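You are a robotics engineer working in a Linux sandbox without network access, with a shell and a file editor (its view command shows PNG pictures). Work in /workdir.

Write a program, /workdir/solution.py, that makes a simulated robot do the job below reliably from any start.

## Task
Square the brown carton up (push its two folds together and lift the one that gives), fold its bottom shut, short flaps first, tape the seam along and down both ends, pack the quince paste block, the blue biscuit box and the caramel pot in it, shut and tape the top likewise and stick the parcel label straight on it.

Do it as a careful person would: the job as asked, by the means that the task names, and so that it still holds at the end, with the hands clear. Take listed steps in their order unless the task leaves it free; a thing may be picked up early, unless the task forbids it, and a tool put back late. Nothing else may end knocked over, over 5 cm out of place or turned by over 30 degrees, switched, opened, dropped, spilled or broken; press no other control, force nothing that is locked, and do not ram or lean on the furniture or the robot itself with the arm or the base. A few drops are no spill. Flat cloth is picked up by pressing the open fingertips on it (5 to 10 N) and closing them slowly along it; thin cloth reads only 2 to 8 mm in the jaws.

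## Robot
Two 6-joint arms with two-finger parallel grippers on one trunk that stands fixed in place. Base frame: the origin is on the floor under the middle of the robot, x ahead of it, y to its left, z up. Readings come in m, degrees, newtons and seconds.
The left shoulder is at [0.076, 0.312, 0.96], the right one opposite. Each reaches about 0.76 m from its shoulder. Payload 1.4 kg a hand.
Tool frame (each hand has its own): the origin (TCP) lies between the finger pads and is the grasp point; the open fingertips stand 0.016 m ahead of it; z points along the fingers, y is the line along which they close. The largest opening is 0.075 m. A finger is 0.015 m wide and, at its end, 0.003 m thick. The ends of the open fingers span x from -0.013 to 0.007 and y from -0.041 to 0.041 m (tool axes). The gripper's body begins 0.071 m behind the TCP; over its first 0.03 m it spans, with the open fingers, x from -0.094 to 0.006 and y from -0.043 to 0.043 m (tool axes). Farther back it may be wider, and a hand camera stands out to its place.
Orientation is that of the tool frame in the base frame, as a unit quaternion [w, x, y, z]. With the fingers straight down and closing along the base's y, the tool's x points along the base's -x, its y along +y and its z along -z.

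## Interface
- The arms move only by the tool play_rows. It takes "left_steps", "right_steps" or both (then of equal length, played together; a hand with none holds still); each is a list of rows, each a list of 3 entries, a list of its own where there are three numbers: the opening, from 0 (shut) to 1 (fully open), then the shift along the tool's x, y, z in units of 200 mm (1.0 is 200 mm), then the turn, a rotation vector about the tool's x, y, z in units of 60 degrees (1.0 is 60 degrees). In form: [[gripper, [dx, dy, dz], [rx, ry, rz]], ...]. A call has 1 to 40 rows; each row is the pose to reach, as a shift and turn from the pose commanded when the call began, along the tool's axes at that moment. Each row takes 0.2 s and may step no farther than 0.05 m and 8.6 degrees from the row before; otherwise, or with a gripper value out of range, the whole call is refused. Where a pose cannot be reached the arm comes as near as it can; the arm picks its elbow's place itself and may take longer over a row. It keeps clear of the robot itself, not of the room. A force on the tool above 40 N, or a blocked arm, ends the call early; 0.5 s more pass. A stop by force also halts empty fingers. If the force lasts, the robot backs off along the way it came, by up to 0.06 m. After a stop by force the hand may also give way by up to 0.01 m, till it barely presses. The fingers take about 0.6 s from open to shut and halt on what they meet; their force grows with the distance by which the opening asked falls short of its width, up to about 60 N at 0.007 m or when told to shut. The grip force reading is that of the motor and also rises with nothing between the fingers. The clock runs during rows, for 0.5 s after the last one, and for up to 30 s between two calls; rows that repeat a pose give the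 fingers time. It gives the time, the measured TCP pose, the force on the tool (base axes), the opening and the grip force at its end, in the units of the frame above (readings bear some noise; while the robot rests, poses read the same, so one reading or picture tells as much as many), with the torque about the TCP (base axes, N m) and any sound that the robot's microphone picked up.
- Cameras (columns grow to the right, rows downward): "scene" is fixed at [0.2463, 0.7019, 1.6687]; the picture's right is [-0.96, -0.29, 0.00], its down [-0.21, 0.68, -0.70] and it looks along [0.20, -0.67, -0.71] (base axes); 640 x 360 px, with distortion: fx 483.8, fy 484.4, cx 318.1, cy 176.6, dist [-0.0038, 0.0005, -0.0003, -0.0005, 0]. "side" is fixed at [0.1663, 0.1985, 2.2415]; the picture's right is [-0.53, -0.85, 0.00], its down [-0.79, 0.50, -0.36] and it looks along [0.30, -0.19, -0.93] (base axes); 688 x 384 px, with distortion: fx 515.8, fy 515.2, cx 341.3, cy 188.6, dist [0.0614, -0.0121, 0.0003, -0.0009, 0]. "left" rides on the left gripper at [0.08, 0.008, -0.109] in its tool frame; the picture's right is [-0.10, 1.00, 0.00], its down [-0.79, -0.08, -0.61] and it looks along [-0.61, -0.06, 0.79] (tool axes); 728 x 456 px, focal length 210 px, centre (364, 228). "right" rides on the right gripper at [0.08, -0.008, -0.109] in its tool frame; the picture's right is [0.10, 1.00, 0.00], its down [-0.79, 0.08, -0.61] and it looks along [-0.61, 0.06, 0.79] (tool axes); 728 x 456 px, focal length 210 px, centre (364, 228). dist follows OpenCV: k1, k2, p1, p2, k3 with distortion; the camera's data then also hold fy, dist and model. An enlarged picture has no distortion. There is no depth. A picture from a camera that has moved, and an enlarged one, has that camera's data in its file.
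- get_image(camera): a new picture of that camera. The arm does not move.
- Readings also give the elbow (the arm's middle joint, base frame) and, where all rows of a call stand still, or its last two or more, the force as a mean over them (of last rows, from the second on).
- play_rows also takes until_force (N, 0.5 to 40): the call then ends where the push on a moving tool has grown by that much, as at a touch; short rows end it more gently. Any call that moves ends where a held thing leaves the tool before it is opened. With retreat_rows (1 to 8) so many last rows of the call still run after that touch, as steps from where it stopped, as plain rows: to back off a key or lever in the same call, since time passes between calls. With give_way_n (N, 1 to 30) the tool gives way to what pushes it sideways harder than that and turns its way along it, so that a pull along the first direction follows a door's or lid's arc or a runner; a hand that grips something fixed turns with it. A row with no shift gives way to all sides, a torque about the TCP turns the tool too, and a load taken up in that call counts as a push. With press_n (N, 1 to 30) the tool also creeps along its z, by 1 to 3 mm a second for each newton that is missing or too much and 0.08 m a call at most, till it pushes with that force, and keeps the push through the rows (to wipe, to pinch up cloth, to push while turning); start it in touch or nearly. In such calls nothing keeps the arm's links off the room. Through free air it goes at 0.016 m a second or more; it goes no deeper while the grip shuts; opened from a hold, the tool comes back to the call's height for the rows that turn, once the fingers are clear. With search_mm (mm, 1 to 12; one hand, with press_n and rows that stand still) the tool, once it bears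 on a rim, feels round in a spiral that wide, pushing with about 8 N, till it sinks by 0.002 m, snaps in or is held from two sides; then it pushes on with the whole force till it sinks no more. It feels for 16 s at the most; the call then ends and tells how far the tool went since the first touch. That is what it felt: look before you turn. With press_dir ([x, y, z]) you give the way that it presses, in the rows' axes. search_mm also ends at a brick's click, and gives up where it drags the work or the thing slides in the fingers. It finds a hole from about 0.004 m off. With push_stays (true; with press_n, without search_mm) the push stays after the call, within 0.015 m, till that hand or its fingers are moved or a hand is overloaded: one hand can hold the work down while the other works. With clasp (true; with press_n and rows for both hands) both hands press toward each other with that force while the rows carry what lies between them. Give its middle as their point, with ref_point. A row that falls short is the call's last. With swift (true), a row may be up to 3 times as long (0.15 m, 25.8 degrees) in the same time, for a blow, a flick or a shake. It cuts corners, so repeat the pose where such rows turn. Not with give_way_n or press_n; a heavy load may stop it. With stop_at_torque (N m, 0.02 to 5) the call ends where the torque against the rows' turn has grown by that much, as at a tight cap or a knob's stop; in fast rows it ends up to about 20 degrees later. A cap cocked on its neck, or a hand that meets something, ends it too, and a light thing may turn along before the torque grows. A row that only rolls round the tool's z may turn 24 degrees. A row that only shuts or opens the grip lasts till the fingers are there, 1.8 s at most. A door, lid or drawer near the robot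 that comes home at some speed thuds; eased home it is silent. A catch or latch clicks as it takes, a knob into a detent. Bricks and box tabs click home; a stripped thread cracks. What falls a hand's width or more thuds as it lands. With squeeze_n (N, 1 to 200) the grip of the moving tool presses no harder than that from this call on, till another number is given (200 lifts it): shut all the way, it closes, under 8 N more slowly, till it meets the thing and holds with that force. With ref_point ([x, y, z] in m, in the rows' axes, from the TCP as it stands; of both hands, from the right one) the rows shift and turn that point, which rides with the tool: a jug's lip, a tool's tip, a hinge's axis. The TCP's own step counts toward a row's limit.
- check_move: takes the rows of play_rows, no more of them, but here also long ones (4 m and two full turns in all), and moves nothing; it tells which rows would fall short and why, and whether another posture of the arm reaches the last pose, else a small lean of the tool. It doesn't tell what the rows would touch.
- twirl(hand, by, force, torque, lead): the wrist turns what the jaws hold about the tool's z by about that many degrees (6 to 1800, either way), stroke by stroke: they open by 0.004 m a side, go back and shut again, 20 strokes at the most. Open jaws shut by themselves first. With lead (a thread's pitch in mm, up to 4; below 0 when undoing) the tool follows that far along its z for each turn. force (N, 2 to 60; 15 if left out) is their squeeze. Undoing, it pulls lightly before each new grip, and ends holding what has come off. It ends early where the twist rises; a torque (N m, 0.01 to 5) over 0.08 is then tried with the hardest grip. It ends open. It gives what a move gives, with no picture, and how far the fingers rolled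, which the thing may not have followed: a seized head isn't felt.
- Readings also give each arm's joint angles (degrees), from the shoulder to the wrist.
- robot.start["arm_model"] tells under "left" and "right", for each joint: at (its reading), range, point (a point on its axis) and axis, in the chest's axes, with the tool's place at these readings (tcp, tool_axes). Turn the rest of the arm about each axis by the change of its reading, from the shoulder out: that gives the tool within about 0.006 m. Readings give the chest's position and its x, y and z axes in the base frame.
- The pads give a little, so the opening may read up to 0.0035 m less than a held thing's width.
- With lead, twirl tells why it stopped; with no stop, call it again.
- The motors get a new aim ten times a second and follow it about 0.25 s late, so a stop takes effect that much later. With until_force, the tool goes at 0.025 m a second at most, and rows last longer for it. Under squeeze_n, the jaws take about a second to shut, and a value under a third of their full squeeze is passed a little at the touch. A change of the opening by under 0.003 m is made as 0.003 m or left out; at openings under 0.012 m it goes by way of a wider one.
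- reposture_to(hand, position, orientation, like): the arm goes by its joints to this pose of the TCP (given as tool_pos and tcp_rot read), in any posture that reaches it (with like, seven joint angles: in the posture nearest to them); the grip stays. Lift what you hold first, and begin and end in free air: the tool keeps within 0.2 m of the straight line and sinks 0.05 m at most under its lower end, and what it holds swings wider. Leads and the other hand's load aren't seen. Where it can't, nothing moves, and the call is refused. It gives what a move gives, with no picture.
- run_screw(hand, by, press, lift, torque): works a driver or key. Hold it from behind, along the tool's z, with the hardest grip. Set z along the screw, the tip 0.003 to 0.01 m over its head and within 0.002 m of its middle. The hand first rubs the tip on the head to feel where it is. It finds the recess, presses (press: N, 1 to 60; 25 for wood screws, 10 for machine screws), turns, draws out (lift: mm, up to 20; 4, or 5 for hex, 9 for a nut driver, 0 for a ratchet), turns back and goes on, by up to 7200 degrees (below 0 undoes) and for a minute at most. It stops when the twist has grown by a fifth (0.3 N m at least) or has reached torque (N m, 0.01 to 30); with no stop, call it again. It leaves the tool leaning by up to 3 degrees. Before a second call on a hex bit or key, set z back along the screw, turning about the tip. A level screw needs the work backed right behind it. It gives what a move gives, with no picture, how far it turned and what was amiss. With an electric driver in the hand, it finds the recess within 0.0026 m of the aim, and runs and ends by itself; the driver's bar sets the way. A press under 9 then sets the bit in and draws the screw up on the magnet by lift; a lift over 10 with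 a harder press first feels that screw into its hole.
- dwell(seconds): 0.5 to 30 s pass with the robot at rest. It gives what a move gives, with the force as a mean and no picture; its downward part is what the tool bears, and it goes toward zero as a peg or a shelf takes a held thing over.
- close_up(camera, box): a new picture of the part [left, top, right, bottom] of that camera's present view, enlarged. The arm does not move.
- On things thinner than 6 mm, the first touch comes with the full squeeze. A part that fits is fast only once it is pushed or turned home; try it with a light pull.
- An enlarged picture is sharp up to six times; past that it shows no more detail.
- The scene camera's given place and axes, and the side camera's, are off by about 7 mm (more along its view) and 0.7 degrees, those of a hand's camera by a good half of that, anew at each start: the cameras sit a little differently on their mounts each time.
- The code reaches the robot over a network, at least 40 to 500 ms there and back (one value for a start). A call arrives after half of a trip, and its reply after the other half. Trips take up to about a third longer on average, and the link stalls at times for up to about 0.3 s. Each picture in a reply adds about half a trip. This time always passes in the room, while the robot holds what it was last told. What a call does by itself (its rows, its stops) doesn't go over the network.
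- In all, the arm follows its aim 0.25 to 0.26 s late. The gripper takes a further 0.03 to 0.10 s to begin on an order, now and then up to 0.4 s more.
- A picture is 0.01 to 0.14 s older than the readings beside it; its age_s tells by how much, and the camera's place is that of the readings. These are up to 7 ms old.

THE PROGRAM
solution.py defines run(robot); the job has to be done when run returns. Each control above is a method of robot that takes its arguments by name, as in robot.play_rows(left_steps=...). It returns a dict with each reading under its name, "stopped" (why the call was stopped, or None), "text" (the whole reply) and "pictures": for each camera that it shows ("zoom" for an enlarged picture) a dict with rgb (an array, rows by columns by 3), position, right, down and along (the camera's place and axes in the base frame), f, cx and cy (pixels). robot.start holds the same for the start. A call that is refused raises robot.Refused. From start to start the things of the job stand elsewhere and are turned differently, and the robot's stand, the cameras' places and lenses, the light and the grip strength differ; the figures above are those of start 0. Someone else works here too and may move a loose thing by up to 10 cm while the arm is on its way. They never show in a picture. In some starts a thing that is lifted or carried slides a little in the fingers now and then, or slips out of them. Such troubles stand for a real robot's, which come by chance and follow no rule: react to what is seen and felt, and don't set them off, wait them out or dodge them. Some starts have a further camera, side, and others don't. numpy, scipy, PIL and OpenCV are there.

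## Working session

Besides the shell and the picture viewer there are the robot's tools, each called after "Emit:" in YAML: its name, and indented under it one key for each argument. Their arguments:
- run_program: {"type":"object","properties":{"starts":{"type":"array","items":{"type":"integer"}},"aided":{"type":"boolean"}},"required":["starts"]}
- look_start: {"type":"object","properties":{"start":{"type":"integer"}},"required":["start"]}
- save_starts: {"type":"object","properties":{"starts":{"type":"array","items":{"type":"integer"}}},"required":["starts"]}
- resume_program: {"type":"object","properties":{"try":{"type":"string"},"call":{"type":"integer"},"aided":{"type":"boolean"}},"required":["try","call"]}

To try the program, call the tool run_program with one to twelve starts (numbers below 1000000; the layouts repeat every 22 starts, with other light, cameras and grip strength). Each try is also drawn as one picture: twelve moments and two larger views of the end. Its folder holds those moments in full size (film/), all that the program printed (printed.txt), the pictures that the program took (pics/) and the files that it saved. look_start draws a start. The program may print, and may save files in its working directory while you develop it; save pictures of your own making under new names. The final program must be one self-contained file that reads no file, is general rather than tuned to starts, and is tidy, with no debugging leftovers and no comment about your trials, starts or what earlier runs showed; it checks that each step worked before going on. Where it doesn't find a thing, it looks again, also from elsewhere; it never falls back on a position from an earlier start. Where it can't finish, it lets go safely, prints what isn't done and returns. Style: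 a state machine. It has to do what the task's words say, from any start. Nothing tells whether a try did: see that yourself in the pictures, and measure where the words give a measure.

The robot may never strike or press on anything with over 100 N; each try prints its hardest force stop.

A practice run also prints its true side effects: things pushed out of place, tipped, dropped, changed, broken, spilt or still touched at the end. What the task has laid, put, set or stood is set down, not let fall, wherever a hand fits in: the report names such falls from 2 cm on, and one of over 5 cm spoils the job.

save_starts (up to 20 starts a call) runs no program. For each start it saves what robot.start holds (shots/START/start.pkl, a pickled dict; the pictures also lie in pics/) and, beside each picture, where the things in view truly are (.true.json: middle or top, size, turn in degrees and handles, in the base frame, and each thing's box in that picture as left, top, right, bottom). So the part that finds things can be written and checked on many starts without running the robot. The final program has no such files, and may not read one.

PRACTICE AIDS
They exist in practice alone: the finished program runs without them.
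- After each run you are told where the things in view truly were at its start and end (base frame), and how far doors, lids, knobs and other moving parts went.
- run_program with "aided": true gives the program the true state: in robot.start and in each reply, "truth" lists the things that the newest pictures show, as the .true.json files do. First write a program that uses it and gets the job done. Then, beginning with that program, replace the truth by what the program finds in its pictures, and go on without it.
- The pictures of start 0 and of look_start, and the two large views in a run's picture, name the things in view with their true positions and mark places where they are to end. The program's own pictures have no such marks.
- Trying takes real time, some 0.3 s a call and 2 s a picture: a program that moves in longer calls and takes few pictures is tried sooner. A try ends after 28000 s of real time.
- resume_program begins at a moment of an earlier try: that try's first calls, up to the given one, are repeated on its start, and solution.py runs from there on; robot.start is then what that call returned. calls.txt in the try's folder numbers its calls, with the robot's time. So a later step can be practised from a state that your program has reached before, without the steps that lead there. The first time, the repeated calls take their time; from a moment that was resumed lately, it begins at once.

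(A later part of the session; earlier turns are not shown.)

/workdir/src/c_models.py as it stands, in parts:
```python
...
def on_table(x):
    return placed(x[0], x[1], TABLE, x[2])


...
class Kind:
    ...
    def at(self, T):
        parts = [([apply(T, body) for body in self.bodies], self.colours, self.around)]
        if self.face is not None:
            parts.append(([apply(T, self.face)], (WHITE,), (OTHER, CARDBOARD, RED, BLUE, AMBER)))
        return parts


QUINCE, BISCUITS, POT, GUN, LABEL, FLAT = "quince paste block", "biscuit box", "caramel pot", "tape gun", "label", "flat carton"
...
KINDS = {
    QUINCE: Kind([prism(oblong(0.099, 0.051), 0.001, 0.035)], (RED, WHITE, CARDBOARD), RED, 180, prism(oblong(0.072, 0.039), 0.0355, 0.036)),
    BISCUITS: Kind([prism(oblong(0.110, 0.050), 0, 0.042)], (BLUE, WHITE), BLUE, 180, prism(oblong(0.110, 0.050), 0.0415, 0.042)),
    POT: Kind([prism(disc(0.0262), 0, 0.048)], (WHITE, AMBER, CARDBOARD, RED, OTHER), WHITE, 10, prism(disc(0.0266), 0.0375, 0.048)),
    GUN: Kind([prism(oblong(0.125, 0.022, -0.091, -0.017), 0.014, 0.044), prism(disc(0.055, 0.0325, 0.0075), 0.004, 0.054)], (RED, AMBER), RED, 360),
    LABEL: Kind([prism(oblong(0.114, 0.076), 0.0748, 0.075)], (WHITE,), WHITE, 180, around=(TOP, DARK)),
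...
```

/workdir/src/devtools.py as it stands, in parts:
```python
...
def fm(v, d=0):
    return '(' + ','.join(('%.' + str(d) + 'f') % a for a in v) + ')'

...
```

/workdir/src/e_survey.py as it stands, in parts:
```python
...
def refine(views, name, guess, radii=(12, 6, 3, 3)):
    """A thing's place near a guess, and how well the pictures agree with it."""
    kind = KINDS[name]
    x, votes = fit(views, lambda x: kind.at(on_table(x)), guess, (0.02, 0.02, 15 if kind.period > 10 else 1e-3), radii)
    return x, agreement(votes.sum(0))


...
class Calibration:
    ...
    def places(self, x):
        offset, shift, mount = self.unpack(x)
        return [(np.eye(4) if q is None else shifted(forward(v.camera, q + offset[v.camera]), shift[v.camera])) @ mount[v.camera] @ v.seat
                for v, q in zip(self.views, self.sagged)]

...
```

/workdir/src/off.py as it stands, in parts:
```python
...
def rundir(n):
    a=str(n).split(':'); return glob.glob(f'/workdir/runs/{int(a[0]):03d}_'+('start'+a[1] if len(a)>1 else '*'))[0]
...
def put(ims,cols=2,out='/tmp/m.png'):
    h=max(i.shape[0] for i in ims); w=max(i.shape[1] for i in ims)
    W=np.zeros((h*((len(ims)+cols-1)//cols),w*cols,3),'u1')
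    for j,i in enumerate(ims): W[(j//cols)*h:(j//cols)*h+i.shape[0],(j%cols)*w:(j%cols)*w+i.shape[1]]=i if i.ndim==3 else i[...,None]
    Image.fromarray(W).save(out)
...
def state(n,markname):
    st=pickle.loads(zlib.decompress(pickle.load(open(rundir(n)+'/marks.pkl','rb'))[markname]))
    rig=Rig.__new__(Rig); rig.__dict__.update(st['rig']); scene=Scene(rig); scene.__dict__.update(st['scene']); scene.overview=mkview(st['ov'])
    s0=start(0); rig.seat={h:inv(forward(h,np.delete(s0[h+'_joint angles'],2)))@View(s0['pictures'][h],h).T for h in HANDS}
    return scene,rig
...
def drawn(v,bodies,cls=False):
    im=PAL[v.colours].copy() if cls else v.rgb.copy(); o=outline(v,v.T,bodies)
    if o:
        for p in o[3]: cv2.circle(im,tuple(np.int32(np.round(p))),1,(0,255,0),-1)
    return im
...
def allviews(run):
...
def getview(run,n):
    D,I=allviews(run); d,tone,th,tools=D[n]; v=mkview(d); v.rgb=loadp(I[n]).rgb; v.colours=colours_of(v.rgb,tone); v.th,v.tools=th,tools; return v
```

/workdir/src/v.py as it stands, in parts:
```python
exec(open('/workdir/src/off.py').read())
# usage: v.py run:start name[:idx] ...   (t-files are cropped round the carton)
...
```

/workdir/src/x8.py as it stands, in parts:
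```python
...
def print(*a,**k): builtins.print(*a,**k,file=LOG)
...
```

```bash
cd /workdir/src; cat g_goods.py; cat k_pack.py
```

```text
# ================================================================ handling the goods

PACKING_TILT = {QUINCE: 0, BISCUITS: 0, POT: -30}
CARRYING_TILTS = (-50, -42, -30, -15, 0, 15, 30)
GOODS_SQUEEZE = 12


def goods_grip(name, tilt):
    """The left hand's pose over a thing's place: it closes across the thing and leans along it."""
    return at_point((0, 0, KINDS[name].size[2] - 0.024), rot(Y, -tilt) @ aim(-Z, X))


def footprint(name):
    """A thing's outline as balls."""
    length, width, height = KINDS[name].size
    if name == POT:
        return vec((0, 0, height / 2, width / 2))
    return vec(*[(x, y, height / 2, 0.003) for x in np.linspace(-1, 1, 7) * length / 2 for y in np.linspace(-1, 1, 3) * width / 2])


def open_carton(W):
    """The carton with flared short flaps as obstacles."""
    return [block(W, (0, 0, -0.015), (LONG + 0.01, SHORT + 0.01, HIGH + FLAP)), block(W, (0, 0, 0.045), (LONG + 0.09, SHORT, 0.04))]


def grasps(rig, name, place, tilts, blocks, spare=0.0):
    """The ways to take a thing, best first, as (its frame, grip); with spare, they allow for a place that is a little off."""
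    ways = []
    for yaw in np.arange(0, 360, 15) if name == POT else (place[2], place[2] + 180):
        for tilt in tilts:
            S, G = on_table((*place[:2], yaw)), goods_grip(name, tilt)
            room = rig.room("left", S @ G)
            if room > 2 + 5 * spare:
                gap = min(clearance(shifted(S @ G, up * Z), OPEN_HAND, blocks) for up in (0, 0.02, 0.05))
                if gap > 0.003 + 0.006 * spare and clearance(S @ G, OPEN_HAND, [TABLE_TOP]) > 0.004:
                    ways.append((min(room, 15) + 1000 * min(gap, 0.02) - abs(tilt) / 5, S, G))
    return [way[1:] for way in sorted(ways, key=lambda way: -way[0])]


def packing_spot(scene):
    """Where the carton stands, with its seam from right to left, to be packed and to have its short flaps folded."""
    return vec(max(0.425, 0.532 - scene.support((0.45, 0))), 0.01, 90)


def opening_spot(scene):
    """Where the flat carton has room for a hand at either fold."""
    return vec(np.clip(scene.places[LABEL][0] - 0.2, 0.42, 0.47), max(-0.11, scene.places[GUN][1] + 0.335), 0, 2)


def out_of_way(scene, name, place, margin=0.0):
    balls = footprint(name)
    return (apply(on_table(place), balls[:, :3])[:, 1] - balls[:, 3]).min() > opening_spot(scene)[1] + 0.275 + margin


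def ready(scene, name, place, spare=0.0):
    """Whether a thing can be taken from there as it has to be held for packing."""
    blocks = scene.obstacles(name) + open_carton(rim_frame(packing_spot(scene), False))
    return bool(grasps(scene.rig, name, place, [PACKING_TILT[name]], blocks, spare))


def free_spot(scene, name, G, for_packing):
    """Where a thing held with this grip can be set down beside the work area, or None."""
    blocks, here = scene.obstacles(name), scene.places[name]
    if scene.box is not None:
        blocks += open_carton(scene.rim())
    roomy = scene.support((0.5, 0.33)) > 0.03
    outward = -1 if name == POT and roomy else 1
    spots = [vec(x, y, yaw) for x in np.arange(0.28, 0.73, 0.01) for y in np.arange(0.2, 0.46, 0.015) if scene.support((x, y)) > 0.028
             for yaw in range(-90, 270, 30)]
    for spot in sorted(spots, key=lambda s: 2 * abs(s[1] - 0.33) - outward * s[0] + 0.1 * norm(s[:2] - here[:2]) + 0.08 * abs(sind(s[2]))):
        S = on_table(spot)
        if (out_of_way(scene, name, spot, 0.008) and clearance(S, footprint(name), blocks) > (0.028 if roomy else 0.016)
                and scene.rig.room("left", S @ G) > 4 and clearance(S @ G, OPEN_HAND, blocks) > 0.008
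                and (not for_packing or ready(scene, name, spot, 1))):
            return spot
    return None


def hover(scene, hand, name, choose, width):
    """Brings the open hand over a thing, following it if it has moved; returns the thing's frame and the grip."""
    rig = scene.rig
    for _ in range(4):
        way = choose(scene.places[name])
        if way is None:
            raise Trouble(f"the {name} can't be taken where it is")
        S, G = way
        rig.travel({hand: width}, **{hand: [rig.eased(hand, shifted(S @ G, up * Z)) for up in (0.16, 0.11)]})
        for low in (False, True):
            before = scene.places[name]
            if low:
                above = rig.eased(hand, shifted(S @ G, 0.045 * Z))
                rig.move(hand, above)
                rig.settle(**{hand: above})
            found = scene.see(name, [rig.look(hand)])
            moved = scene.places[name] - before
            if not found or norm(moved[:2]) > 0.015 or name != POT and abs(wrap(moved[2], 180)) > 10:
                rig.move(hand, rig.eased(hand, shifted(S @ G, 0.15 * Z)))
                if not found:
                    scene.seek(name)
                break
            S = on_table((*scene.places[name][:2], heading(S[:3, 0]) + (0 if name == POT else wrap(moved[2], 180))))
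        else:
            return S, G
    raise Trouble(f"the {name} doesn't stay in its place")


def take(scene, hand, name, choose, thickness, squeeze):
    rig = scene.rig
    S, G = hover(scene, hand, name, choose, min(0.075, thickness + 0.035))
    rig.move(hand, *[rig.eased(hand, shifted(S @ G, up * Z)) for up in (0.04, 0.025)], S @ G, step=0.015)
    rig.settle(within=0.003, **{hand: S @ G})
    rig.jaws(squeeze, **{hand: 0})
    if not -0.006 < rig.opening(hand) - thickness < 0.005:
        raise Trouble(f"the {name} is not in the jaws")
    return S, G


def take_goods(scene, name, choose):
    S, G = take(scene, "left", name, choose, KINDS[name].size[1], GOODS_SQUEEZE)

    def put_back():
        scene.rig.travel(carrying=True, left=scene.rig.eased("left", shifted(S @ G, 0.2 * Z)))
        set_down(scene, name, S, G, 0.06)
    scene.put_back["left"] = put_back
    return S, G


def present_grip(rig, name, G):
    """The grip as the hand's camera shows it, since a thing may slide in the jaws."""
    kind, T = KINDS[name], rig.tool("left") @ inv(G)
    if rig.opening("left") < kind.size[1] / 2:
        raise Trouble(f"the {name} has slipped out")
    slid, plain = best_shift(rig.look("left"), kind.bodies + [kind.face], T, (np.arange(-0.026, 0.027, 0.0013), (-0.001, 0, 0.001), np.arange(-0.015, 0.007, 0.003)))
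    print('   grip', name[0], fm(1000 * slid), '%.2f' % plain, true_slide(rig, name, T))
    return pose(-slid * (1, 0, 1)) @ G if plain > 0.4 else G


def set_down(scene, name, E, G, lift):
    """Lowers a thing from so high over the place E, lets go, and sees where it stands."""
    rig = scene.rig
    P = E @ present_grip(rig, name, G)
    rig.move("left", *[rig.eased("left", shifted(P, up * Z)) for up in (lift, 0.015)], step=0.015, carrying=True)
    rig.settle(left=shifted(P, 0.015 * Z))
    rig.move("left", shifted(rig.cmd["left"], -0.018 * Z), step=0.01)
    scene.put_back["left"] = None
    rig.jaws(left=0.075)
    rig.move("left", *[rig.eased("left", shifted(P, up * Z)) for up in (0.04, 0.12)])
    scene.places[name] = vec(*E[:2, 3], heading(E[:3, 0]))
    if not scene.see(name, [rig.look("left")]):
        scene.seek(name)


def set_aside(scene, name, for_packing):
    """Carries a thing, as low as the others allow, to a free spot; tells whether it had a way to do so."""
    rig, plan = scene.rig, {}

    def choose(place):
        blocks = scene.obstacles(name) + (open_carton(scene.rim()) if scene.box is not None else [])
        for S, G in grasps(rig, name, place, CARRYING_TILTS, blocks)[:5]:
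            plan["spot"] = free_spot(scene, name, G, for_packing)
            if plan["spot"] is not None:
                return S, G
        return None
    if choose(scene.places[name]) is None:
        return False
    S, G = take_goods(scene, name, choose)
    E = on_table(plan["spot"])
    turn = rig.motors("left", E @ G)[5] - rig.motors("left", S @ G)[5]
    about = min((wrap(plan["spot"][2] - heading(S[:3, 0])) + k for k in (-360, 0, 360)), key=lambda a: abs(a - turn))
    way = [placed(*(S[:3, 3] + s * (E[:3, 3] - S[:3, 3])), heading(S[:3, 0]) + s * about) for s in np.linspace(0, 1, 9)]
    free = min(min(clearance(T, footprint(name), scene.obstacles(name)), clearance(T @ G, OPEN_HAND, scene.obstacles(name))) for T in way[1:])
    lift = 0.02 if free > 0.025 else 0.07
    rig.move("left", *[rig.eased("left", shifted(T @ G, lift * Z)) for T in way], carrying=True)
    set_down(scene, name, E, G, lift)
    return True


def hooks(name, place):
    """Ways to get the fingers' straight edge behind a thing, best first: over its far edge, else round a far corner.

    Each is the hand's pose, the force with which it bears on the thing, and the shift that it gives it."""
    length, width, height = KINDS[name].size
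    top, corners = vec(*place[:2], TABLE + height), apply(on_table(place), KINDS[name].bodies[0])
    way = heading(top - arm_base("left"))
    askew = wrap(place[2] - way, 180)
    edge = width / 2 if name == POT else 1 / max(abs(2 * cosd(askew) / length), abs(2 * sind(askew) / width))
    for pitch in range(54, 23 if name == POT else 29, -2):
        yield at_point(top + edge * toward(way), aim(toward(way, pitch), -Z), STRAIGHT_EDGE - 0.015 * Z), -3 * Z, -0.09 * toward(way)
    sense = math.copysign(1, askew)
    for swing in sense * np.arange(40, -5, -1):
        across = toward(way + swing + 90 * sense)
        corner = vec(*corners[np.argmin(corners @ across), :2], TABLE + 0.026)
        yield at_point(corner, aim(toward(way + swing, 19), across - 0.25 * Z), STRAIGHT_EDGE - 0.006 * Z), across, 0.04 * across - 0.005 * toward(way)


def draw_near(scene, name):
    """Draws a thing that is too far to be taken toward the left shoulder."""
    rig, place, blocks = scene.rig, scene.places[name], scene.obstacles(name) + [TABLE_TOP]
    for T, force, shift in hooks(name, place):
        if rig.room("left", T) > 3 and min(clearance(shifted(T, s * shift), hand_balls(0.014), blocks) for s in (0, 0.5, 1)) > 0.008:
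            break
    else:
        raise Trouble(f"the {name} is out of reach")
    print('   draw', fm(T[:3, 2], 2), fm(T[:3, 1], 2))
    off = -0.014 * unit(force)
    rig.travel({"left": 0.014 if force[2] else 0}, left=[rig.eased("left", shifted(T, off + up * Z)) for up in (0.13, 0.04)])
    scene.confirm(name, "left")
    rig.move("left", shifted(T, off), *[rig.order("left", shifted(T, s * shift), force) for s in np.linspace(0, 1, 4)], step=0.006)
    rig.move("left", *[rig.eased("left", shifted(T, shift + off + up * Z)) for up in (0, 0.1)], step=0.015)
    scene.places[name] = place + shift
    if not scene.see(name, scene.views(on_table(place)[:3, 3], 0.15, ["left"])):
        scene.seek(name)


def far_away(scene, name):
    return norm(scene.places[name][:2] - arm_base("left")[:2]) - 0.45


def make_ready(scene, name):
    """Brings a thing toward a place from where it can be packed."""
    if set_aside(scene, name, True):
        return
    if far_away(scene, name) > 0:
        draw_near(scene, name)
    elif not set_aside(scene, name, False):
        raise Trouble(f"the {name} can't be taken where it is")


def clear_table(scene):
    """Sets the goods beside the work area; where there is room, so that they can be taken for packing."""
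    for _ in range(16):
        todo = sorted(GOODS, key=lambda name: -scene.places[name][1])
        waiting = [name for name in todo if not out_of_way(scene, name, scene.places[name])]
        if not waiting:
            return
        if any(set_aside(scene, name, True) for name in waiting) or any(set_aside(scene, name, False) for name in waiting):
            continue
        far = max(waiting, key=lambda name: far_away(scene, name))
        if far_away(scene, far) > 0:
            draw_near(scene, far)
        elif not any(set_aside(scene, name, False) for name in todo[::-1] if name not in waiting):
            break
    raise Trouble("the goods are still in the way")


# ================================================================ turning the carton over and packing it

PACKING = {POT: (-0.066, 0.0), BISCUITS: (0.032, 0.0), QUINCE: (0.032, 0.042)}   # in this order: place along the seam, height above the floor


def sideways(hand, tip, inward, camera, tilt):
    """The pose whose fingers point inward and down by the tilt, as far as the wrist can swing."""
    T = at_point(tip, aim(inward, camera))
    for _ in range(3):
        ahead = unit((apply(T, WRIST_IN_TOOL) - arm_base(hand)) * (1, 1, 0))
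        share = max(inward @ ahead, 0.12)
        z = math.sqrt(1 - share ** 2) * side_of(hand) * cross(ahead, Z) + share * ahead - max(math.tan(math.radians(tilt)), 0.3 * share) * Z
        T = at_point(tip, aim(z, camera), vec(-0.003, 0, 0.016))
    return T


def turn_over(scene):
    """Clasps the carton by its long walls, rolls it over in the air and sets it on its taped bottom."""
    rig, depth, width = scene.rig, 0.066, 0.045
    x = packing_spot(scene)[0] + 0.01
    first, high, last = scene.rim() @ pose(-depth * Z), pose((0.43, 0, TABLE + 0.185)), pose((x, -0.07, TABLE + depth + CARD))

    def clasp(F, roll, tilt, push=6.0, gap=0.0):
        stage = {}
        for h in HANDS:
            out = side_of(h) * F[:3, 1]
            T = sideways(h, F[:3, 3] + (SHORT / 2 + CARD + gap) * out, -out, F[:3, :3] @ rot(Y, roll) @ X, tilt)
            stage[h] = rig.order(h, shifted(T, abs(T[:3, 1] @ out) * width / 2 * out), push * (0.08 * Z - out))
        return stage
    arrive(scene, {h: width for h in HANDS}, **clasp(first, 0, 7, 0, 0.022))
    rig.go(clasp(first, 0, 7, 0), clasp(first, 0, 7), step=0.008)
    rig.go(*[clasp(shifted(blend(first, high, s), 0.015 * sind(180 * s) * Z), 0, 7 - 7 * s) for s in np.linspace(0.1, 1, 10)], step=0.015)
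    rig.go(*[clasp(high, roll, 0) for roll in range(10, 181, 10)], turn=6)
    rig.go(*[clasp(blend(high, shifted(last, 0.02 * Z), s), 180, 20 * s) for s in np.linspace(0.2, 1, 5)], step=0.015)
    rig.go(clasp(shifted(last, -0.003 * Z), 180, 20), step=0.006)
    rig.go(clasp(last, 180, 20, 0), clasp(last, 180, 20, 0, 0.025), step=0.008)
    rig.go(clasp(shifted(last, 0.17 * Z), 180, 30, 0, 0.04))
    scene.box, scene.legs = vec(x, -0.07, 0, scene.box[3], *UPRIGHT), False


def shift_open_carton(scene, spot):
    """Slides the open carton to a spot by the middle of a long flap."""
    rig = scene.rig
    carry_by_flap(scene, spot, pose((0.01, 0.072, 0.052), lean_axes(30, 0, 180)))
    rig.jaws(right=0.03)
    rig.move("right", rig.eased("right", rig.cmd["right"] @ pose(-0.075 * Z)))


def pack(scene, name):
    """Takes a thing from the table and sets it down in the carton."""
    rig, (along, level) = scene.rig, PACKING[name]
    blocks = scene.obstacles(name) + open_carton(scene.rim())
    S, G = take_goods(scene, name, lambda place: next(iter(grasps(rig, name, place, [PACKING_TILT[name]], blocks)), None))
    E, kind = scene.rim() @ pose((along, 0, 2 * CARD - HIGH + level)), KINDS[name]

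    def above(height):
        """The hand's pose with the thing so high over its place; higher up it keeps nearer to the middle."""
        return rig.eased("left", E @ pose((-along * np.interp(height + level, (0.02, 0.12), (0, 0.45)), 0, height)) @ G)
    over = above(0.19 - level)
    rig.move("left", *[rig.eased("left", shifted(S @ G, up * Z)) for up in (0.05, 0.2)], carrying=True)
    rig.travel(carrying=True, left=over)
    rig.settle(left=over)
    scene.confirm_carton(["left"])
    G = present_grip(rig, name, G)
    rig.move("left", above(0.17 - level), above(0.125 - level), above(0.075 - level), above(0.018), step=0.015, carrying=True)
    rig.settle(left=above(0.018))
    rig.move("left", shifted(rig.cmd["left"], -0.021 * Z), step=0.008)
    print('   down', fm(1000 * (inv(E) @ rig.tool("left") @ inv(G))[:3, 3]))
    if (inv(E) @ rig.tool("left") @ inv(G))[2, 3] > 0.016:
        raise Trouble(f"the {name} doesn't go down into the carton")
    scene.put_back["left"] = None
    rig.jaws(left=0.072)
    rig.move("left", above(0.05), above(0.125 - level), over, step=0.02)
    del scene.places[name]
    off, plain = best_shift(rig.look("left"), [kind.face], E, (np.arange(-0.03, 0.031, 0.003), np.arange(-0.03, 0.031, 0.002), (0,)))
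    print('   in', name[0], fm(1000 * off), '%.2f' % plain, true_slide(rig, name, E))
```

```bash
cd /workdir/src; cat c_models.py d_vision.py; cd ../runs; cut -c1-200 090_start10/log.txt | head -30; cut -c1-200 090_start14/log.txt | head -24;  cut -c1-200 090_start17/log.txt | head -16
```

```text
# ================================================================ the things

TABLE = 0.74
OTHER, TOP, CARDBOARD, WHITE, DARK, RED, BLUE, AMBER, UNSEEN = range(9)   # colours; TOP is the table's


def on_table(x):
    return placed(x[0], x[1], TABLE, x[2])


def prism(outline, low, high):
    return np.array([(x, y, z) for z in (low, high) for x, y in outline])


def oblong(length, width, x=0.0, y=0.0):
    return [(x + a * length / 2, y + b * width / 2) for a, b in ((1, 1), (-1, 1), (-1, -1), (1, -1))]


def disc(radius, x=0.0, y=0.0):
    return [(x + radius * cosd(a), y + radius * sind(a)) for a in range(0, 360, 18)]


class Kind:
    """What a thing looks like: convex bodies over its place on the table, its colours, the one that tells it, and its white face."""

    def __init__(self, bodies, colours, telling, period, face=None, around=(TOP,)):
        self.bodies, self.colours, self.telling, self.period, self.face, self.around = bodies, colours, telling, period, face, around
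        self.size = np.ptp(np.concatenate(bodies), axis=0)

    def at(self, T):
        parts = [([apply(T, body) for body in self.bodies], self.colours, self.around)]
        if self.face is not None:
            parts.append(([apply(T, self.face)], (WHITE,), (OTHER, CARDBOARD, RED, BLUE, AMBER)))
        return parts


QUINCE, BISCUITS, POT, GUN, LABEL, FLAT = "quince paste block", "biscuit box", "caramel pot", "tape gun", "label", "flat carton"
GOODS = (QUINCE, BISCUITS, POT)
KINDS = {
    QUINCE: Kind([prism(oblong(0.099, 0.051), 0.001, 0.035)], (RED, WHITE, CARDBOARD), RED, 180, prism(oblong(0.072, 0.039), 0.0355, 0.036)),
    BISCUITS: Kind([prism(oblong(0.110, 0.050), 0, 0.042)], (BLUE, WHITE), BLUE, 180, prism(oblong(0.110, 0.050), 0.0415, 0.042)),
    POT: Kind([prism(disc(0.0262), 0, 0.048)], (WHITE, AMBER, CARDBOARD, RED, OTHER), WHITE, 10, prism(disc(0.0266), 0.0375, 0.048)),
    GUN: Kind([prism(oblong(0.125, 0.022, -0.091, -0.017), 0.014, 0.044), prism(disc(0.055, 0.0325, 0.0075), 0.004, 0.054)], (RED, AMBER), RED, 360),
    LABEL: Kind([prism(oblong(0.114, 0.076), 0.0748, 0.075)], (WHITE,), WHITE, 180, around=(TOP, DARK)),
}

# The carton's frame lies in the middle of the squared tube: x from bottom to top, y from the right wall
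# to the left one, z from the front wall, which lies on the table at first, to the back wall.

LONG, SHORT, HIGH, CARD = 0.21, 0.14, 0.101, 0.0035
FLAP, SLOT = 0.071, 0.004
WALLS = ("front", "left", "back", "right")
FLAPS = [(wall, end) for end in ("bottom", "top") for wall in WALLS]
BOX_CORNERS = np.array(list(itertools.product((-0.5, 0.5), repeat=3)))


def wall_frame(wall, square=90.0):
    """Middle of a wall's inner face, its direction round the tube, its outward normal and its length."""
    up, foot = vec(0, -cosd(square), sind(square)), vec(0, 0, -SHORT / 2)
    if wall in ("front", "back"):
        return (foot, Y, -Z, LONG) if wall == "front" else (foot + SHORT * up, Y, Z, LONG)
    s = 1 if wall == "left" else -1
    return foot + s * LONG / 2 * Y + SHORT / 2 * up, up, s * vec(0, sind(square), cosd(square)), SHORT


def flap_frame(wall, end, angle, square=90.0):
    """Middle of a flap's hinge, the hinge's direction, the way to its edge, its outer normal and its width."""
    middle, along, out, length = wall_frame(wall, square)
    axis = X if end == "top" else -X
    hinge = middle + out * CARD / 2 + axis * (HIGH / 2 - (0 if length == LONG else 0.004))
    c, s = cosd(angle), sind(angle)
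    return hinge, along, c * axis - s * out, c * out + s * axis, length - 2 * SLOT


def panels(T, square, flaps):
    """The corners of the four walls and the eight flaps."""
    boards = []
    for wall in WALLS:
        middle, along, out, length = wall_frame(wall, square)
        boards.append(middle + out * CARD / 2 + BOX_CORNERS @ [length * along, (HIGH - (0 if length == LONG else 0.008)) * X, CARD * out])
    for wall, end in FLAPS:
        hinge, along, way, normal, width = flap_frame(wall, end, flaps.get((wall, end), 0.0), square)
        boards.append(hinge + way * FLAP / 2 + BOX_CORNERS @ [width * along, FLAP * way, CARD * normal])
    return list(apply(T, np.array(boards)))


FLAT_TO_TUBE = pose((0, SHORT / 2, SHORT / 2 + CARD))
KINDS[FLAT] = Kind(panels(FLAT_TO_TUBE, 2.0, {}), (CARDBOARD,), CARDBOARD, 180)


def lying(x):
    """The boards of the tube that lies at (x, y, yaw) with its corner at an angle."""
    return panels(on_table(x) @ FLAT_TO_TUBE, x[3], {})


def rim_frame(x, legs):
    """The middle of the standing carton's rim, with x along the seam; with legs it stands on open flaps."""
    return placed(x[0], x[1], TABLE + HIGH + (FLAP if legs else CARD / 2), x[2])


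def standing(x, legs):
    """The boards of the carton that stands at (x, y, heading), then its corner's angle and its four upper flaps'."""
    tube = pose((cosd(x[3]) * SHORT / 2, 0, -HIGH / 2), np.column_stack([Z, X, Y]))
    flaps = {(wall, "top"): angle for wall, angle in zip(WALLS, x[4:])}
    flaps.update({(wall, "bottom"): 0.0 if legs else 90.0 for wall in WALLS})
    return panels(rim_frame(x, legs) @ tube, x[3], flaps)


# The gun's own frame lies in the middle of the roller: x from the handle to the roller, y toward the blade.

ROLLER = 0.012
GUN_ON_TABLE = pose((0.1415, -0.0505, 0.029))
GUN_GRIP = pose((-0.2, 0.0335, 0), aim(rot(Y, -28) @ -Z, -X))
HANDLE_END = np.array([vec(-0.274, 0.0325, 0) + np.multiply(corner, vec(0.0185, 0.006, 0.013) + 0.0054 * unit(way))
                       for corner in itertools.product((-1, 1), repeat=3) for way in itertools.product((0, 1), repeat=3) if any(way)])


def gun_at(x, z, rise):
    """The gun upright over the seam, in the rim frame; its handle rises from the way to the near end."""
    handle = sind(rise) * Z - cosd(rise) * X
    return pose((x, 0, z), np.column_stack([-handle, cross(Y, handle), -Y]))



# ---- clearances


def hand_balls(width):
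    """The gripper and its camera as balls (x, y, z, radius) in the tool frame."""
    balls = []
    for z in (0.013, 0.005, -0.006, -0.02, -0.038, -0.06):
        depth = (TIP[2] - z) / 0.087
        r = 0.002 + 0.009 * depth
        for x in np.linspace(0.006 - r, r - 0.011 - 0.081 * depth, 2 + int(4 * depth)):
            balls += [(x, s * (width / 2 + r), z, r) for s in (-1, 1)]
    balls += [(x, y, -0.087, 0.017) for x in np.linspace(-0.08, -0.008, 4) for y in (-0.03, 0, 0.03)]
    balls += [(x, 0, -0.12, 0.007) for x in np.linspace(0, 0.06, 5)]
    return np.array(balls + [(-0.044, 0, -0.125, 0.034), (-0.044, 0, -0.166, 0.04), (0.08, 0, -0.112, 0.016)])


OPEN_HAND, SHUT_HAND = hand_balls(0.075), hand_balls(0.0)
CARTON_BALLS = vec(*[(x, y, z, 0.004) for x in np.linspace(-LONG / 2, LONG / 2, 13) for y in np.linspace(-SHORT / 2, SHORT / 2, 9)
                     for z in (-0.028, -0.098) if abs(x) == LONG / 2 or abs(y) == SHORT / 2])


def block(T, middle, size):
    """An obstacle: the map into its own frame and its half sizes."""
    return inv(T @ pose(middle)), vec(*size) / 2


TABLE_TOP = block(np.eye(4), (0, 0, TABLE - 0.1), (3, 3, 0.2))
ROBOT_BODY = block(np.eye(4), (0, 0, 0.44), (0.33, 1.2, 0.88))


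def clearance(T, balls, blocks):
    """The least gap between the balls of a thing at T and the blocks."""
    gaps = [1.0]
    for into, half in blocks:
        d = np.abs(apply(into @ T, balls[:, :3])) - half
        gaps.append((np.linalg.norm(np.maximum(d, 0), axis=1) + np.minimum(d.max(1), 0) - balls[:, 3]).min())
    return min(gaps)

# ================================================================ seeing


def tones(rgb):
    """How warm, how red and how light each pixel is."""
    log = np.log(cv2.GaussianBlur(rgb.astype(np.float32), (0, 0), 0.7) + 6)
    return np.dstack([log[..., 0] - log[..., 2], log[..., 0] - log[..., 1], log.mean(2)])


def table_tone(rgb):
    """The table is the coldest large thing in most pictures."""
    tone = tones(rgb)[::3, ::3].reshape(-1, 3)
    lit = tone[tone[:, 2] >= min(3.6, np.median(tone[:, 2]))]
    return np.median(lit[lit[:, 0] < np.percentile(lit[:, 0], 4) + 0.12], axis=0)


def colours_of(rgb, table):
    """Names the colour of each pixel, judged against the table's tone."""
    warm, red, light = np.moveaxis(tones(rgb) - table, 2, 0)
    bare = np.float32((np.abs(warm) < 0.1) & (light > -1.1))[::4, ::4]
    shade = cv2.GaussianBlur(bare * np.float32(light[::4, ::4]), (0, 0), 8) / (cv2.GaussianBlur(bare, (0, 0), 8) + 0.02)
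    shade = np.minimum(cv2.resize(shade, light.shape[::-1]), 0)
    colours = np.select(
        [red > 0.5 + 0.28 * warm, (warm > 1.12) & (red < 0.5 * warm), (warm > 0.56) & (red < 0.51 * warm), warm > 0.56,
         warm < -0.2, (warm > 0.12) & (light > 0.08 + 1.2 * shade), warm < 0.12 - 0.17 * np.clip(light, -0.7, 0)],
        [RED, AMBER, CARDBOARD, OTHER, BLUE, WHITE, TOP], DARK).astype(np.uint8)
    colours[light < -1.25] = DARK
    return colours


def colour_at(view, uv):
    uv = np.asarray(uv, np.float32)
    return cv2.remap(view.colours, uv[..., 0], uv[..., 1], cv2.INTER_NEAREST, borderValue=UNSEEN)


def among(found, colours):
    table = np.zeros(UNSEEN + 1, bool)
    table[list(colours)] = True
    return table[found]


def outline(view, T, bodies, spacing=5.0):
    """Points on the bodies' common outline as (corner, corner, share between them), their pixels and outward normals."""
    corners = np.concatenate(bodies)
    local = apply(inv(T), corners)
    if local[:, 2].min() < 0.015:
        return None
    uv = local[:, :2] / local[:, 2:] * view.f + view.c
    height, width = view.colours.shape
    cover, edges, first = np.zeros((height, width), np.uint8), [], 0
    for body in bodies:
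        hull = first + cv2.convexHull(uv[first:first + len(body)].astype(np.float32), returnPoints=False).ravel()
        cv2.fillConvexPoly(cover, np.int32(np.clip(uv[hull], -2e4, 2e4) * 8), 1, shift=3)
        edges.append(np.column_stack([hull, np.roll(hull, -1)]))
        first += len(body)
    edges = np.concatenate(edges)
    run = uv[edges[:, 1]] - uv[edges[:, 0]]
    length = np.linalg.norm(run, axis=1) + 1e-9
    count = np.minimum(np.round(length / spacing), 80).astype(int)
    which = np.repeat(np.arange(len(edges)), count)
    share = (np.arange(len(which)) - np.repeat(np.cumsum(count) - count, count) + 0.5) / count[which]
    a, b = edges[which].T
    points = local[a] + share[:, None] * (local[b] - local[a])
    at, normal = points[:, :2] / points[:, 2:] * view.f + view.c, (run[:, ::-1] * (1, -1) / length[:, None])[which]
    beside = np.int32(np.round(at + 2.5 * normal))
    free = (beside > 3).all(1) & (beside < (width - 4, height - 4)).all(1)
    free[free] = cover[beside[free, 1], beside[free, 0]] == 0
    return (a[free], b[free], share[free], at[free], normal[free]) if free.any() else None


def edge_near(view, at, normal, radius, inner, outer):
    """How far along each normal the colour changes from inner to outer (nan if it doesn't), and where it speaks against an edge."""
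    reach = np.arange(-radius - 3, radius + 4)
    line = (at[:, None] + reach[:, None] * normal[:, None]).astype(np.float32)
    found = colour_at(view, line)
    inside, outside = among(found, inner), among(found, outer)
    tone = cv2.remap(view.rgb, line[..., 0], line[..., 1], cv2.INTER_LINEAR).astype(np.float32)
    change = np.linalg.norm(tone[:, 2:] - tone[:, :-2], axis=2)
    gate = (inside[:, :-6] | inside[:, 1:-5]) & (outside[:, 6:] | outside[:, 5:-1])
    best = np.argmax(gate * change[:, 2:-2] / (1 + np.abs(reach[3:-3]) / radius), axis=1)
    rows = np.arange(len(at))
    before, peak, after = (change[rows, best + k] for k in (1, 2, 3))
    shift = best - radius + np.clip((after - before) / np.maximum(2 * (2 * peak - before - after), 1e-3), -1, 1)
    middle = radius + 3
    against = (found[:, middle - 3] == TOP) & (found[:, middle + 3] == TOP) | inside[:, middle - 3] & inside[:, middle + 3]
    return np.where(gate[rows, best], shift, np.nan), against


def fit(views, model, start, spread, radii=(12, 6, 3, 3), places=None, likely=None):
    """The parameters that lay the model's outlines on the pictures' edges.

    model(x) lists things as (bodies, own colours, colours around); places(x), if given, the cameras' poses.
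    Also returns, for each thing, how many outline points agree with the pictures and how many speak against them."""
    x, spread = np.array(start, float), np.asarray(spread, float)
    places = places or (lambda x: [view.T for view in views])
    f, c = np.array([view.f for view in views]), np.array([view.c for view in views])
    for radius in radii:
        marks, first, things, cameras = [], 0, model(x), places(x)
        votes = np.zeros((len(things), 2))
        for k, (bodies, inner, outer) in enumerate(things):
            for i, view in enumerate(views):
                points = outline(view, cameras[i], bodies)
                if points:
                    a, b, share, at, normal = points
                    shift, against = edge_near(view, at, normal, radius, inner, outer)
                    agree = np.abs(shift) < 2
                    votes[k] += agree.sum(), (against & ~agree).sum()
                    marks.append(np.column_stack([a + first, b + first, np.full(len(a), i), share, at + shift[:, None] * normal, normal]))
            first += sum(map(len, bodies))
        marks = np.concatenate(marks or [np.zeros((0, 8))])
        marks = marks[~np.isnan(marks[:, 4])]
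        if len(marks) < 8:
            break
        a, b, i = marks[:, :3].astype(int).T

        def misfit(x):
            corners, T = np.concatenate([body for thing in model(x) for body in thing[0]]), np.array(places(x))[i]
            local = np.einsum("nji,nj->ni", T[:, :3, :3], corners[a] + marks[:, 3:4] * (corners[b] - corners[a]) - T[:, :3, 3])
            return ((local[:, :2] / local[:, 2:] * f[i] + c[i] - marks[:, 4:6]) * marks[:, 6:]).sum(1)

        off = misfit(x)
        slope = np.column_stack([(misfit(x + 0.01 * spread * e) - off) / 0.01 for e in np.eye(len(x))])
        step, hold = np.zeros(len(x)), 2.0 * radius
        for scale in np.geomspace(radius, radius / 5, 8):
            weight = 1 / (1 + ((off + slope @ step) / scale) ** 2)
            step = np.linalg.solve(slope.T * weight @ slope + hold * np.eye(len(x)), -slope.T @ (weight * off) - hold * (x - (start if likely is None else likely)) / spread)
        x = x + step * spread
    return x, votes


def contrast(view, bodies):
    """How plainly the picture shows an edge, whatever its colours, along each body's own outline."""
    steps = [np.zeros(10)]
    for points in filter(None, (outline(view, view.T, [body], 3.0) for body in bodies)):
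        sides = np.float32([points[3] + s * points[4] for s in (-1.5, 1.5)])
        inner, outer = np.log(cv2.remap(view.rgb, sides[..., 0], sides[..., 1], cv2.INTER_LINEAR) + 12.0)
        steps.append(np.minimum(np.linalg.norm(inner - outer, axis=1), 0.6))
    return float(np.concatenate(steps).mean() / 0.6)


def best_shift(view, bodies, T, shifts):
    """The shift in the frame T with which the bodies show most plainly, and that contrast."""
    score, shift = max((contrast(view, [apply(T, body + shift) for body in bodies]) - norm(shift), shift) for shift in itertools.product(*shifts))
    return vec(*shift), score


# ---- top views

CELL = 0.004
GRID = np.dstack(np.meshgrid(np.arange(0.2, 1.0, CELL), np.arange(-0.9, 0.62, CELL), indexing="ij"))


def top_view(views, z):
    """For each colour, the share of the views that show it at each cell of a level; hands in the way don't count."""
    points = np.dstack([GRID, np.full(GRID.shape[:2], z)])
    counts = np.zeros((UNSEEN + 1,) + GRID.shape[:2], np.float32)
    for view in views:
        found = colour_at(view, view.project(points))
        counts += found == np.arange(UNSEEN + 1)[:, None, None]
    return counts / (counts[:UNSEEN].sum(0) - 0.7 * counts[DARK] + 0.3)


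def stamp(kind, yaw, grown=0):
    half = int(np.abs(np.concatenate(kind.bodies)[:, :2]).max() * 1.3 / CELL) + 8
    mask = np.zeros((2 * half + 1, 2 * half + 1), np.uint8)
    for body in kind.bodies:
        cv2.fillConvexPoly(mask, cv2.convexHull(np.int32(((body @ rot(Z, yaw).T)[:, 1::-1] / CELL + half) * 8)), 1, shift=3)
    return cv2.dilate(mask, np.ones((2 * grown + 1,) * 2, np.uint8)).astype(np.float32)


def candidates(views, kind, count=3):
    """The likeliest places of a thing on the table, as (x, y, yaw)."""
    high = np.concatenate(kind.bodies)[:, 2].max()
    low, top = top_view(views, TABLE + max(0.008, high - 0.036)), top_view(views, TABLE + high - 0.003)
    own = top[list(kind.colours)].sum(0)
    inside = own + low[kind.telling] + top[WHITE] * (WHITE in kind.colours)
    scores, yaws = [], np.arange(0, kind.period, 10.0) - kind.period // 20 * 10
    for yaw in yaws:
        core = stamp(kind, yaw)
        ring = stamp(kind, yaw, 5) - stamp(kind, yaw, 2)
        scores.append(cv2.filter2D(inside, -1, core / core.sum()) - 1.5 * cv2.filter2D(own, -1, ring / ring.sum()))
    turn, score, found = np.argmax(scores, axis=0), np.max(scores, axis=0), []
    for _ in range(count):
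        cell = np.unravel_index(np.argmax(score), score.shape)
        found.append(vec(*GRID[cell], yaws[turn[cell]]))
        score[np.linalg.norm(GRID - GRID[cell], axis=2) < 0.04] = -9
    return found
   B(502,232,-64)e(7,-0,0) Q(466,44,-88)e(7,-1,0) C(333,125,0)e(7,-1,-0)
MARK clear37 t42
   grip c (3,1,3) 0.60 T(8,1,-0)tilt2

   at trouble L p(492,142,835) e(0,0,-0) 0.0d F(0,1,-0) o21.8 | R p(324,-333,1088) e(0,1,-2) 0.6d F(-1,-0,1) o0.0
 T: sq2.0  p(455,-154,814) x(0.99,0.16,-0.00) y(-0.16,0.99,0.00)
clear: stopped in row 9 (left hand): the held thing left the tool; the commanded pose is now the measured one
   tube (474,-223,10,2) e (8,0,0,-0) tilt0 a0.97
MARK clear72 t94

   at trouble L p(543,317,836) e(0,0,0) 0.0d F(-9,1,-1) o32.5 | R p(323,-335,1092) e(-1,-1,2) 0.3d F(-0,-1,-0) o15.1
 T: sq2.0  p(455,-154,814) x(0.99,0.16,0.00) y(-0.16,0.99,0.00)
clear: stopped in row 18 (left hand): the held thing left the tool; the commanded pose is now the measured one
   tube (474,-223,10,2) e (8,0,0,-0) tilt0 a0.97
MARK clear95 t127

   at trouble L p(342,271,1070) e(0,-1,1) 0.2d F(1,0,0) o75.0 | R p(323,-332,1091) e(-1,3,1) 0.4d F(1,0,3) o30.0
 T: sq2.0  p(455,-154,814) x(0.99,0.16,0.00) y(-0.16,0.99,0.00)
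clear: the quince paste block is not to be seen
   tube (474,-224,10,2) e (7,-1,0,0) tilt0 a0.97
MARK clear140 t167

   at trouble L p(343,271,1067) e(2,-1,-2) 0.3d F(-0,0,0) o75.0 | R p(323,-336,1089) e(-1,-1,-1) 0.3d F(1,-0,2) o45.1
 T: sq2.0  p(455,-154,814) x(0.99,0.16,0.00) y(-0.16,0.99,0.00)
clear: the quince paste block is not to be seen
   tube (474,-224,10,2) e (7,-1,0,0) tilt0 a0.97
Stopped at 'clear'.
   B(393,174,-1)e(-3,-3,1) Q(585,153,-9)e(-1,-3,-1) C(627,-95,-0)e(-3,-4,-0)
MARK clear37 t36
   grip b (-5,1,-6) 0.80 T(14,6,0)tilt1
   grip q (3,1,3) 0.76 T(-2,-1,3)tilt1
   draw (0.70,-0.48,-0.53) (0.57,0.82,0.00)

   at trouble L p(329,268,1057) e(-0,1,0) 0.3d F(1,-1,1) o15.0 | R p(315,-337,1096) e(-0,1,1) 0.3d F(0,0,2) o0.0
 T: sq2.0  p(475,-180,814) x(1.00,0.00,0.00) y(-0.00,1.00,-0.00)
clear: the caramel pot has moved
   tube (472,-254,-0,2) e (-3,-4,-0,-0) tilt0 a0.98
MARK clear96 t100
   draw (0.70,-0.49,-0.53) (0.57,0.82,0.00)

   at trouble L p(334,266,1054) e(4,-1,-2) 0.4d F(1,0,1) o15.0 | R p(314,-337,1097) e(-2,1,2) 0.1d F(-0,-1,0) o15.0
 T: sq2.0  p(475,-180,814) x(1.00,0.00,0.00) y(-0.00,1.00,-0.00)
clear: the caramel pot has moved
   tube (472,-254,-0,2) e (-2,-4,-0,-0) tilt0 a0.98
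MARK clear116 t118
   draw (0.70,-0.48,-0.53) (0.57,0.82,0.00)

   at trouble L p(329,267,1057) e(-1,0,0) 0.4d F(1,-1,1) o14.0 | R p(317,-336,1097) e(2,2,2) 0.2d F(0,-0,1) o30.0
 T: sq2.0  p(475,-180,814) x(1.00,0.00,0.00) y(-0.00,1.00,-0.00)
clear: the caramel pot has moved
   tube (472,-254,-0,2) e (-3,-4,-0,-0) tilt0 a0.97
   B(676,206,87)e(1,-7,-0) Q(467,104,24)e(3,-5,-0) C(482,215,0)e(3,-5,-0)
MARK clear37 t49
   grip q (-1,1,3) 0.88 T(3,-5,6)tilt0
   draw (0.64,-0.10,-0.77) (0.15,0.99,0.00)
   confirm biscuit box (0,-2,1)
   draw (0.58,-0.09,-0.81) (0.15,0.99,0.00)
   confirm biscuit box (0,-1,0)
   B(510,235,81)e(3,-5,-1) Q(540,335,180)e(3,-5,-1) C(482,215,0)e(29,-8,-0)
   tube (469,-222,14,2) e (-1,-6,-1,-0) tilt0 a0.97
MARK drag75 t111
   confirm (-2,0,0) 0.96
   tube (477,-125,2,1) e (0,-7,-1,-1) tilt0 a0.97
MARK square84 t128
   confirm (-4,0,1) 0.91
   flat 355.4
   gave 5.8
```

```bash
cd /workdir/src; sed -n 1,40p e_survey.py; cat > /tmp/a.py <<'E'
exec(open('/workdir/src/off.py').read())
run='90:14'; D,I=allviews(run); scene,rig=state(run,'clear96')
ns=[n for n in D if 96<n<106]; print(ns)
V=[getview(run,n) for n in ns[:2]]
p=scene.places[POT]; print(p)
for vs in (V,V[:1],V[1:]): print(refine(vs,POT,p))
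x=refine(V,POT,p)[0]
ims=[cv2.resize(drawn(v,KINDS[POT].at(on_table(x))[0][0],c),(520,310)) for v in V for c in (0,1)]
run='90:7'; D,I=allviews(run); mk=[k for k in pickle.load(open(rundir(run)+'/marks.pkl','rb')) if k.startswith('tape')]; print(mk)
scene,rig=state(run,mk[2]); n0=int(mk[2][4:]); ns=[n for n in D if n0<n<602]; print([(n,D[n][0]['camera']) for n in ns]); p=scene.places[GUN]; print(p)
for n in ns[:8]:
    v=getview(run,n); x,s=refine([v],GUN,p); print(n,fm(x*(1000,1000,1)),round(s,2))
    if n in ns[:2]: ims.append(cv2.resize(drawn(v,KINDS[GUN].at(on_table(x))[0][0]),(520,310)))
put(ims)
E
python3 /tmp/a.py
```

```text
def agreement(votes):
    return votes[0] / (votes[0] + votes[1] + 12.0)


def refine(views, name, guess, radii=(12, 6, 3, 3)):
    """A thing's place near a guess, and how well the pictures agree with it."""
    kind = KINDS[name]
    x, votes = fit(views, lambda x: kind.at(on_table(x)), guess, (0.02, 0.02, 15 if kind.period > 10 else 1e-3), radii)
    return x, agreement(votes.sum(0))


def find(views, name, taken=()):
    """A thing's place as (x, y, yaw), or None."""
    tries = [refine(views, name, guess) for guess in candidates(views, KINDS[name], 4)]
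    tries = [t for t in tries if all(norm(t[0][:2] - other[:2]) > 0.04 for other in taken)]
    x, share = max(tries, key=lambda t: t[1], default=(None, 0))
    return x if share > 0.6 else None


# ================================================================ calibration
# The joints stand some degrees off their readings. Things of known size, seen from several
# postures, fit all pictures only with the right offsets, which gives these and the cameras' true places.

POSTURES = np.array([(-3, -12, 104, 57, 81, -15), (29, -7, 110, 59, 90, -56), (40, -12, 134, 26, 128, 45), (14, 38, 63, 64, 89, -20),
                     (9, 27, 62, 55, 72, 35), (-13, 40, 48, 70, 55, -35), (-30, -2, 110, 60, 52, 20), (-3, -8, 89, 51, 68, -75),
                     (7, -28, 102, 61, 80, -5), (25, 5, 80, 62, 105, 70)], float)


class Calibration:
    """Fits the joints' offsets, the arms' feet and the cameras' mounts to a set of views."""

    def __init__(self, views):
        self.views = views
        self.cameras = sorted({view.camera for view in views})
        self.sagged = [None if view.joints is None else view.joints + sag(view.camera, view.joints) for view in views]
        self.seat = {view.camera: view.seat for view in views}
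        self.spread = np.concatenate([vec(0.7, 0.5, 0.6, 3, 2.5, 2.5)] * 2 + [vec(15, 8, 6, 15, 8, 6)] +
                                     [vec(2, 2, 3.5, 0.25, 0.25, 0.25) * (1 if c in HANDS else 1.7) for c in self.cameras])
        self.x = np.zeros(len(self.spread))
[98, 99, 101, 102, 103, 104]
[ 0.6273 -0.0957 -0.    ]
(array([ 0.6417, -0.0901,  0.    ]), np.float64(0.5210084033613446))
(array([ 0.6283, -0.0975, -0.    ]), np.float64(0.19607843137254902))
(array([ 0.6417, -0.0901,  0.    ]), np.float64(0.8108108108108109))
['tape243', 'tape288', 'tape571', 'tape612', 'tape659', 'tape706']
[(573, 'right'), (576, 'right'), (579, 'scene'), (580, 'right'), (581, 'left'), (582, 'side'), (585, 'right'), (588, 'scene'), (589, 'right'), (590, 'left'), (591, 'side'), (594, 'right'), (597, 'scene'), (598, 'right'), (599, 'left'), (600, 'side')]
[  0.5285  -0.5367 -14.1286]
573 (542,-541,-18) 0.05
576 (529,-537,-14) 0.01
579 (547,-559,11) 0.24
580 (529,-537,-14) 0.0
581 (537,-561,5) 0.33
582 (529,-537,-14) 0.02
585 (529,-537,-14) 0.0
588 (543,-558,12) 0.25
```

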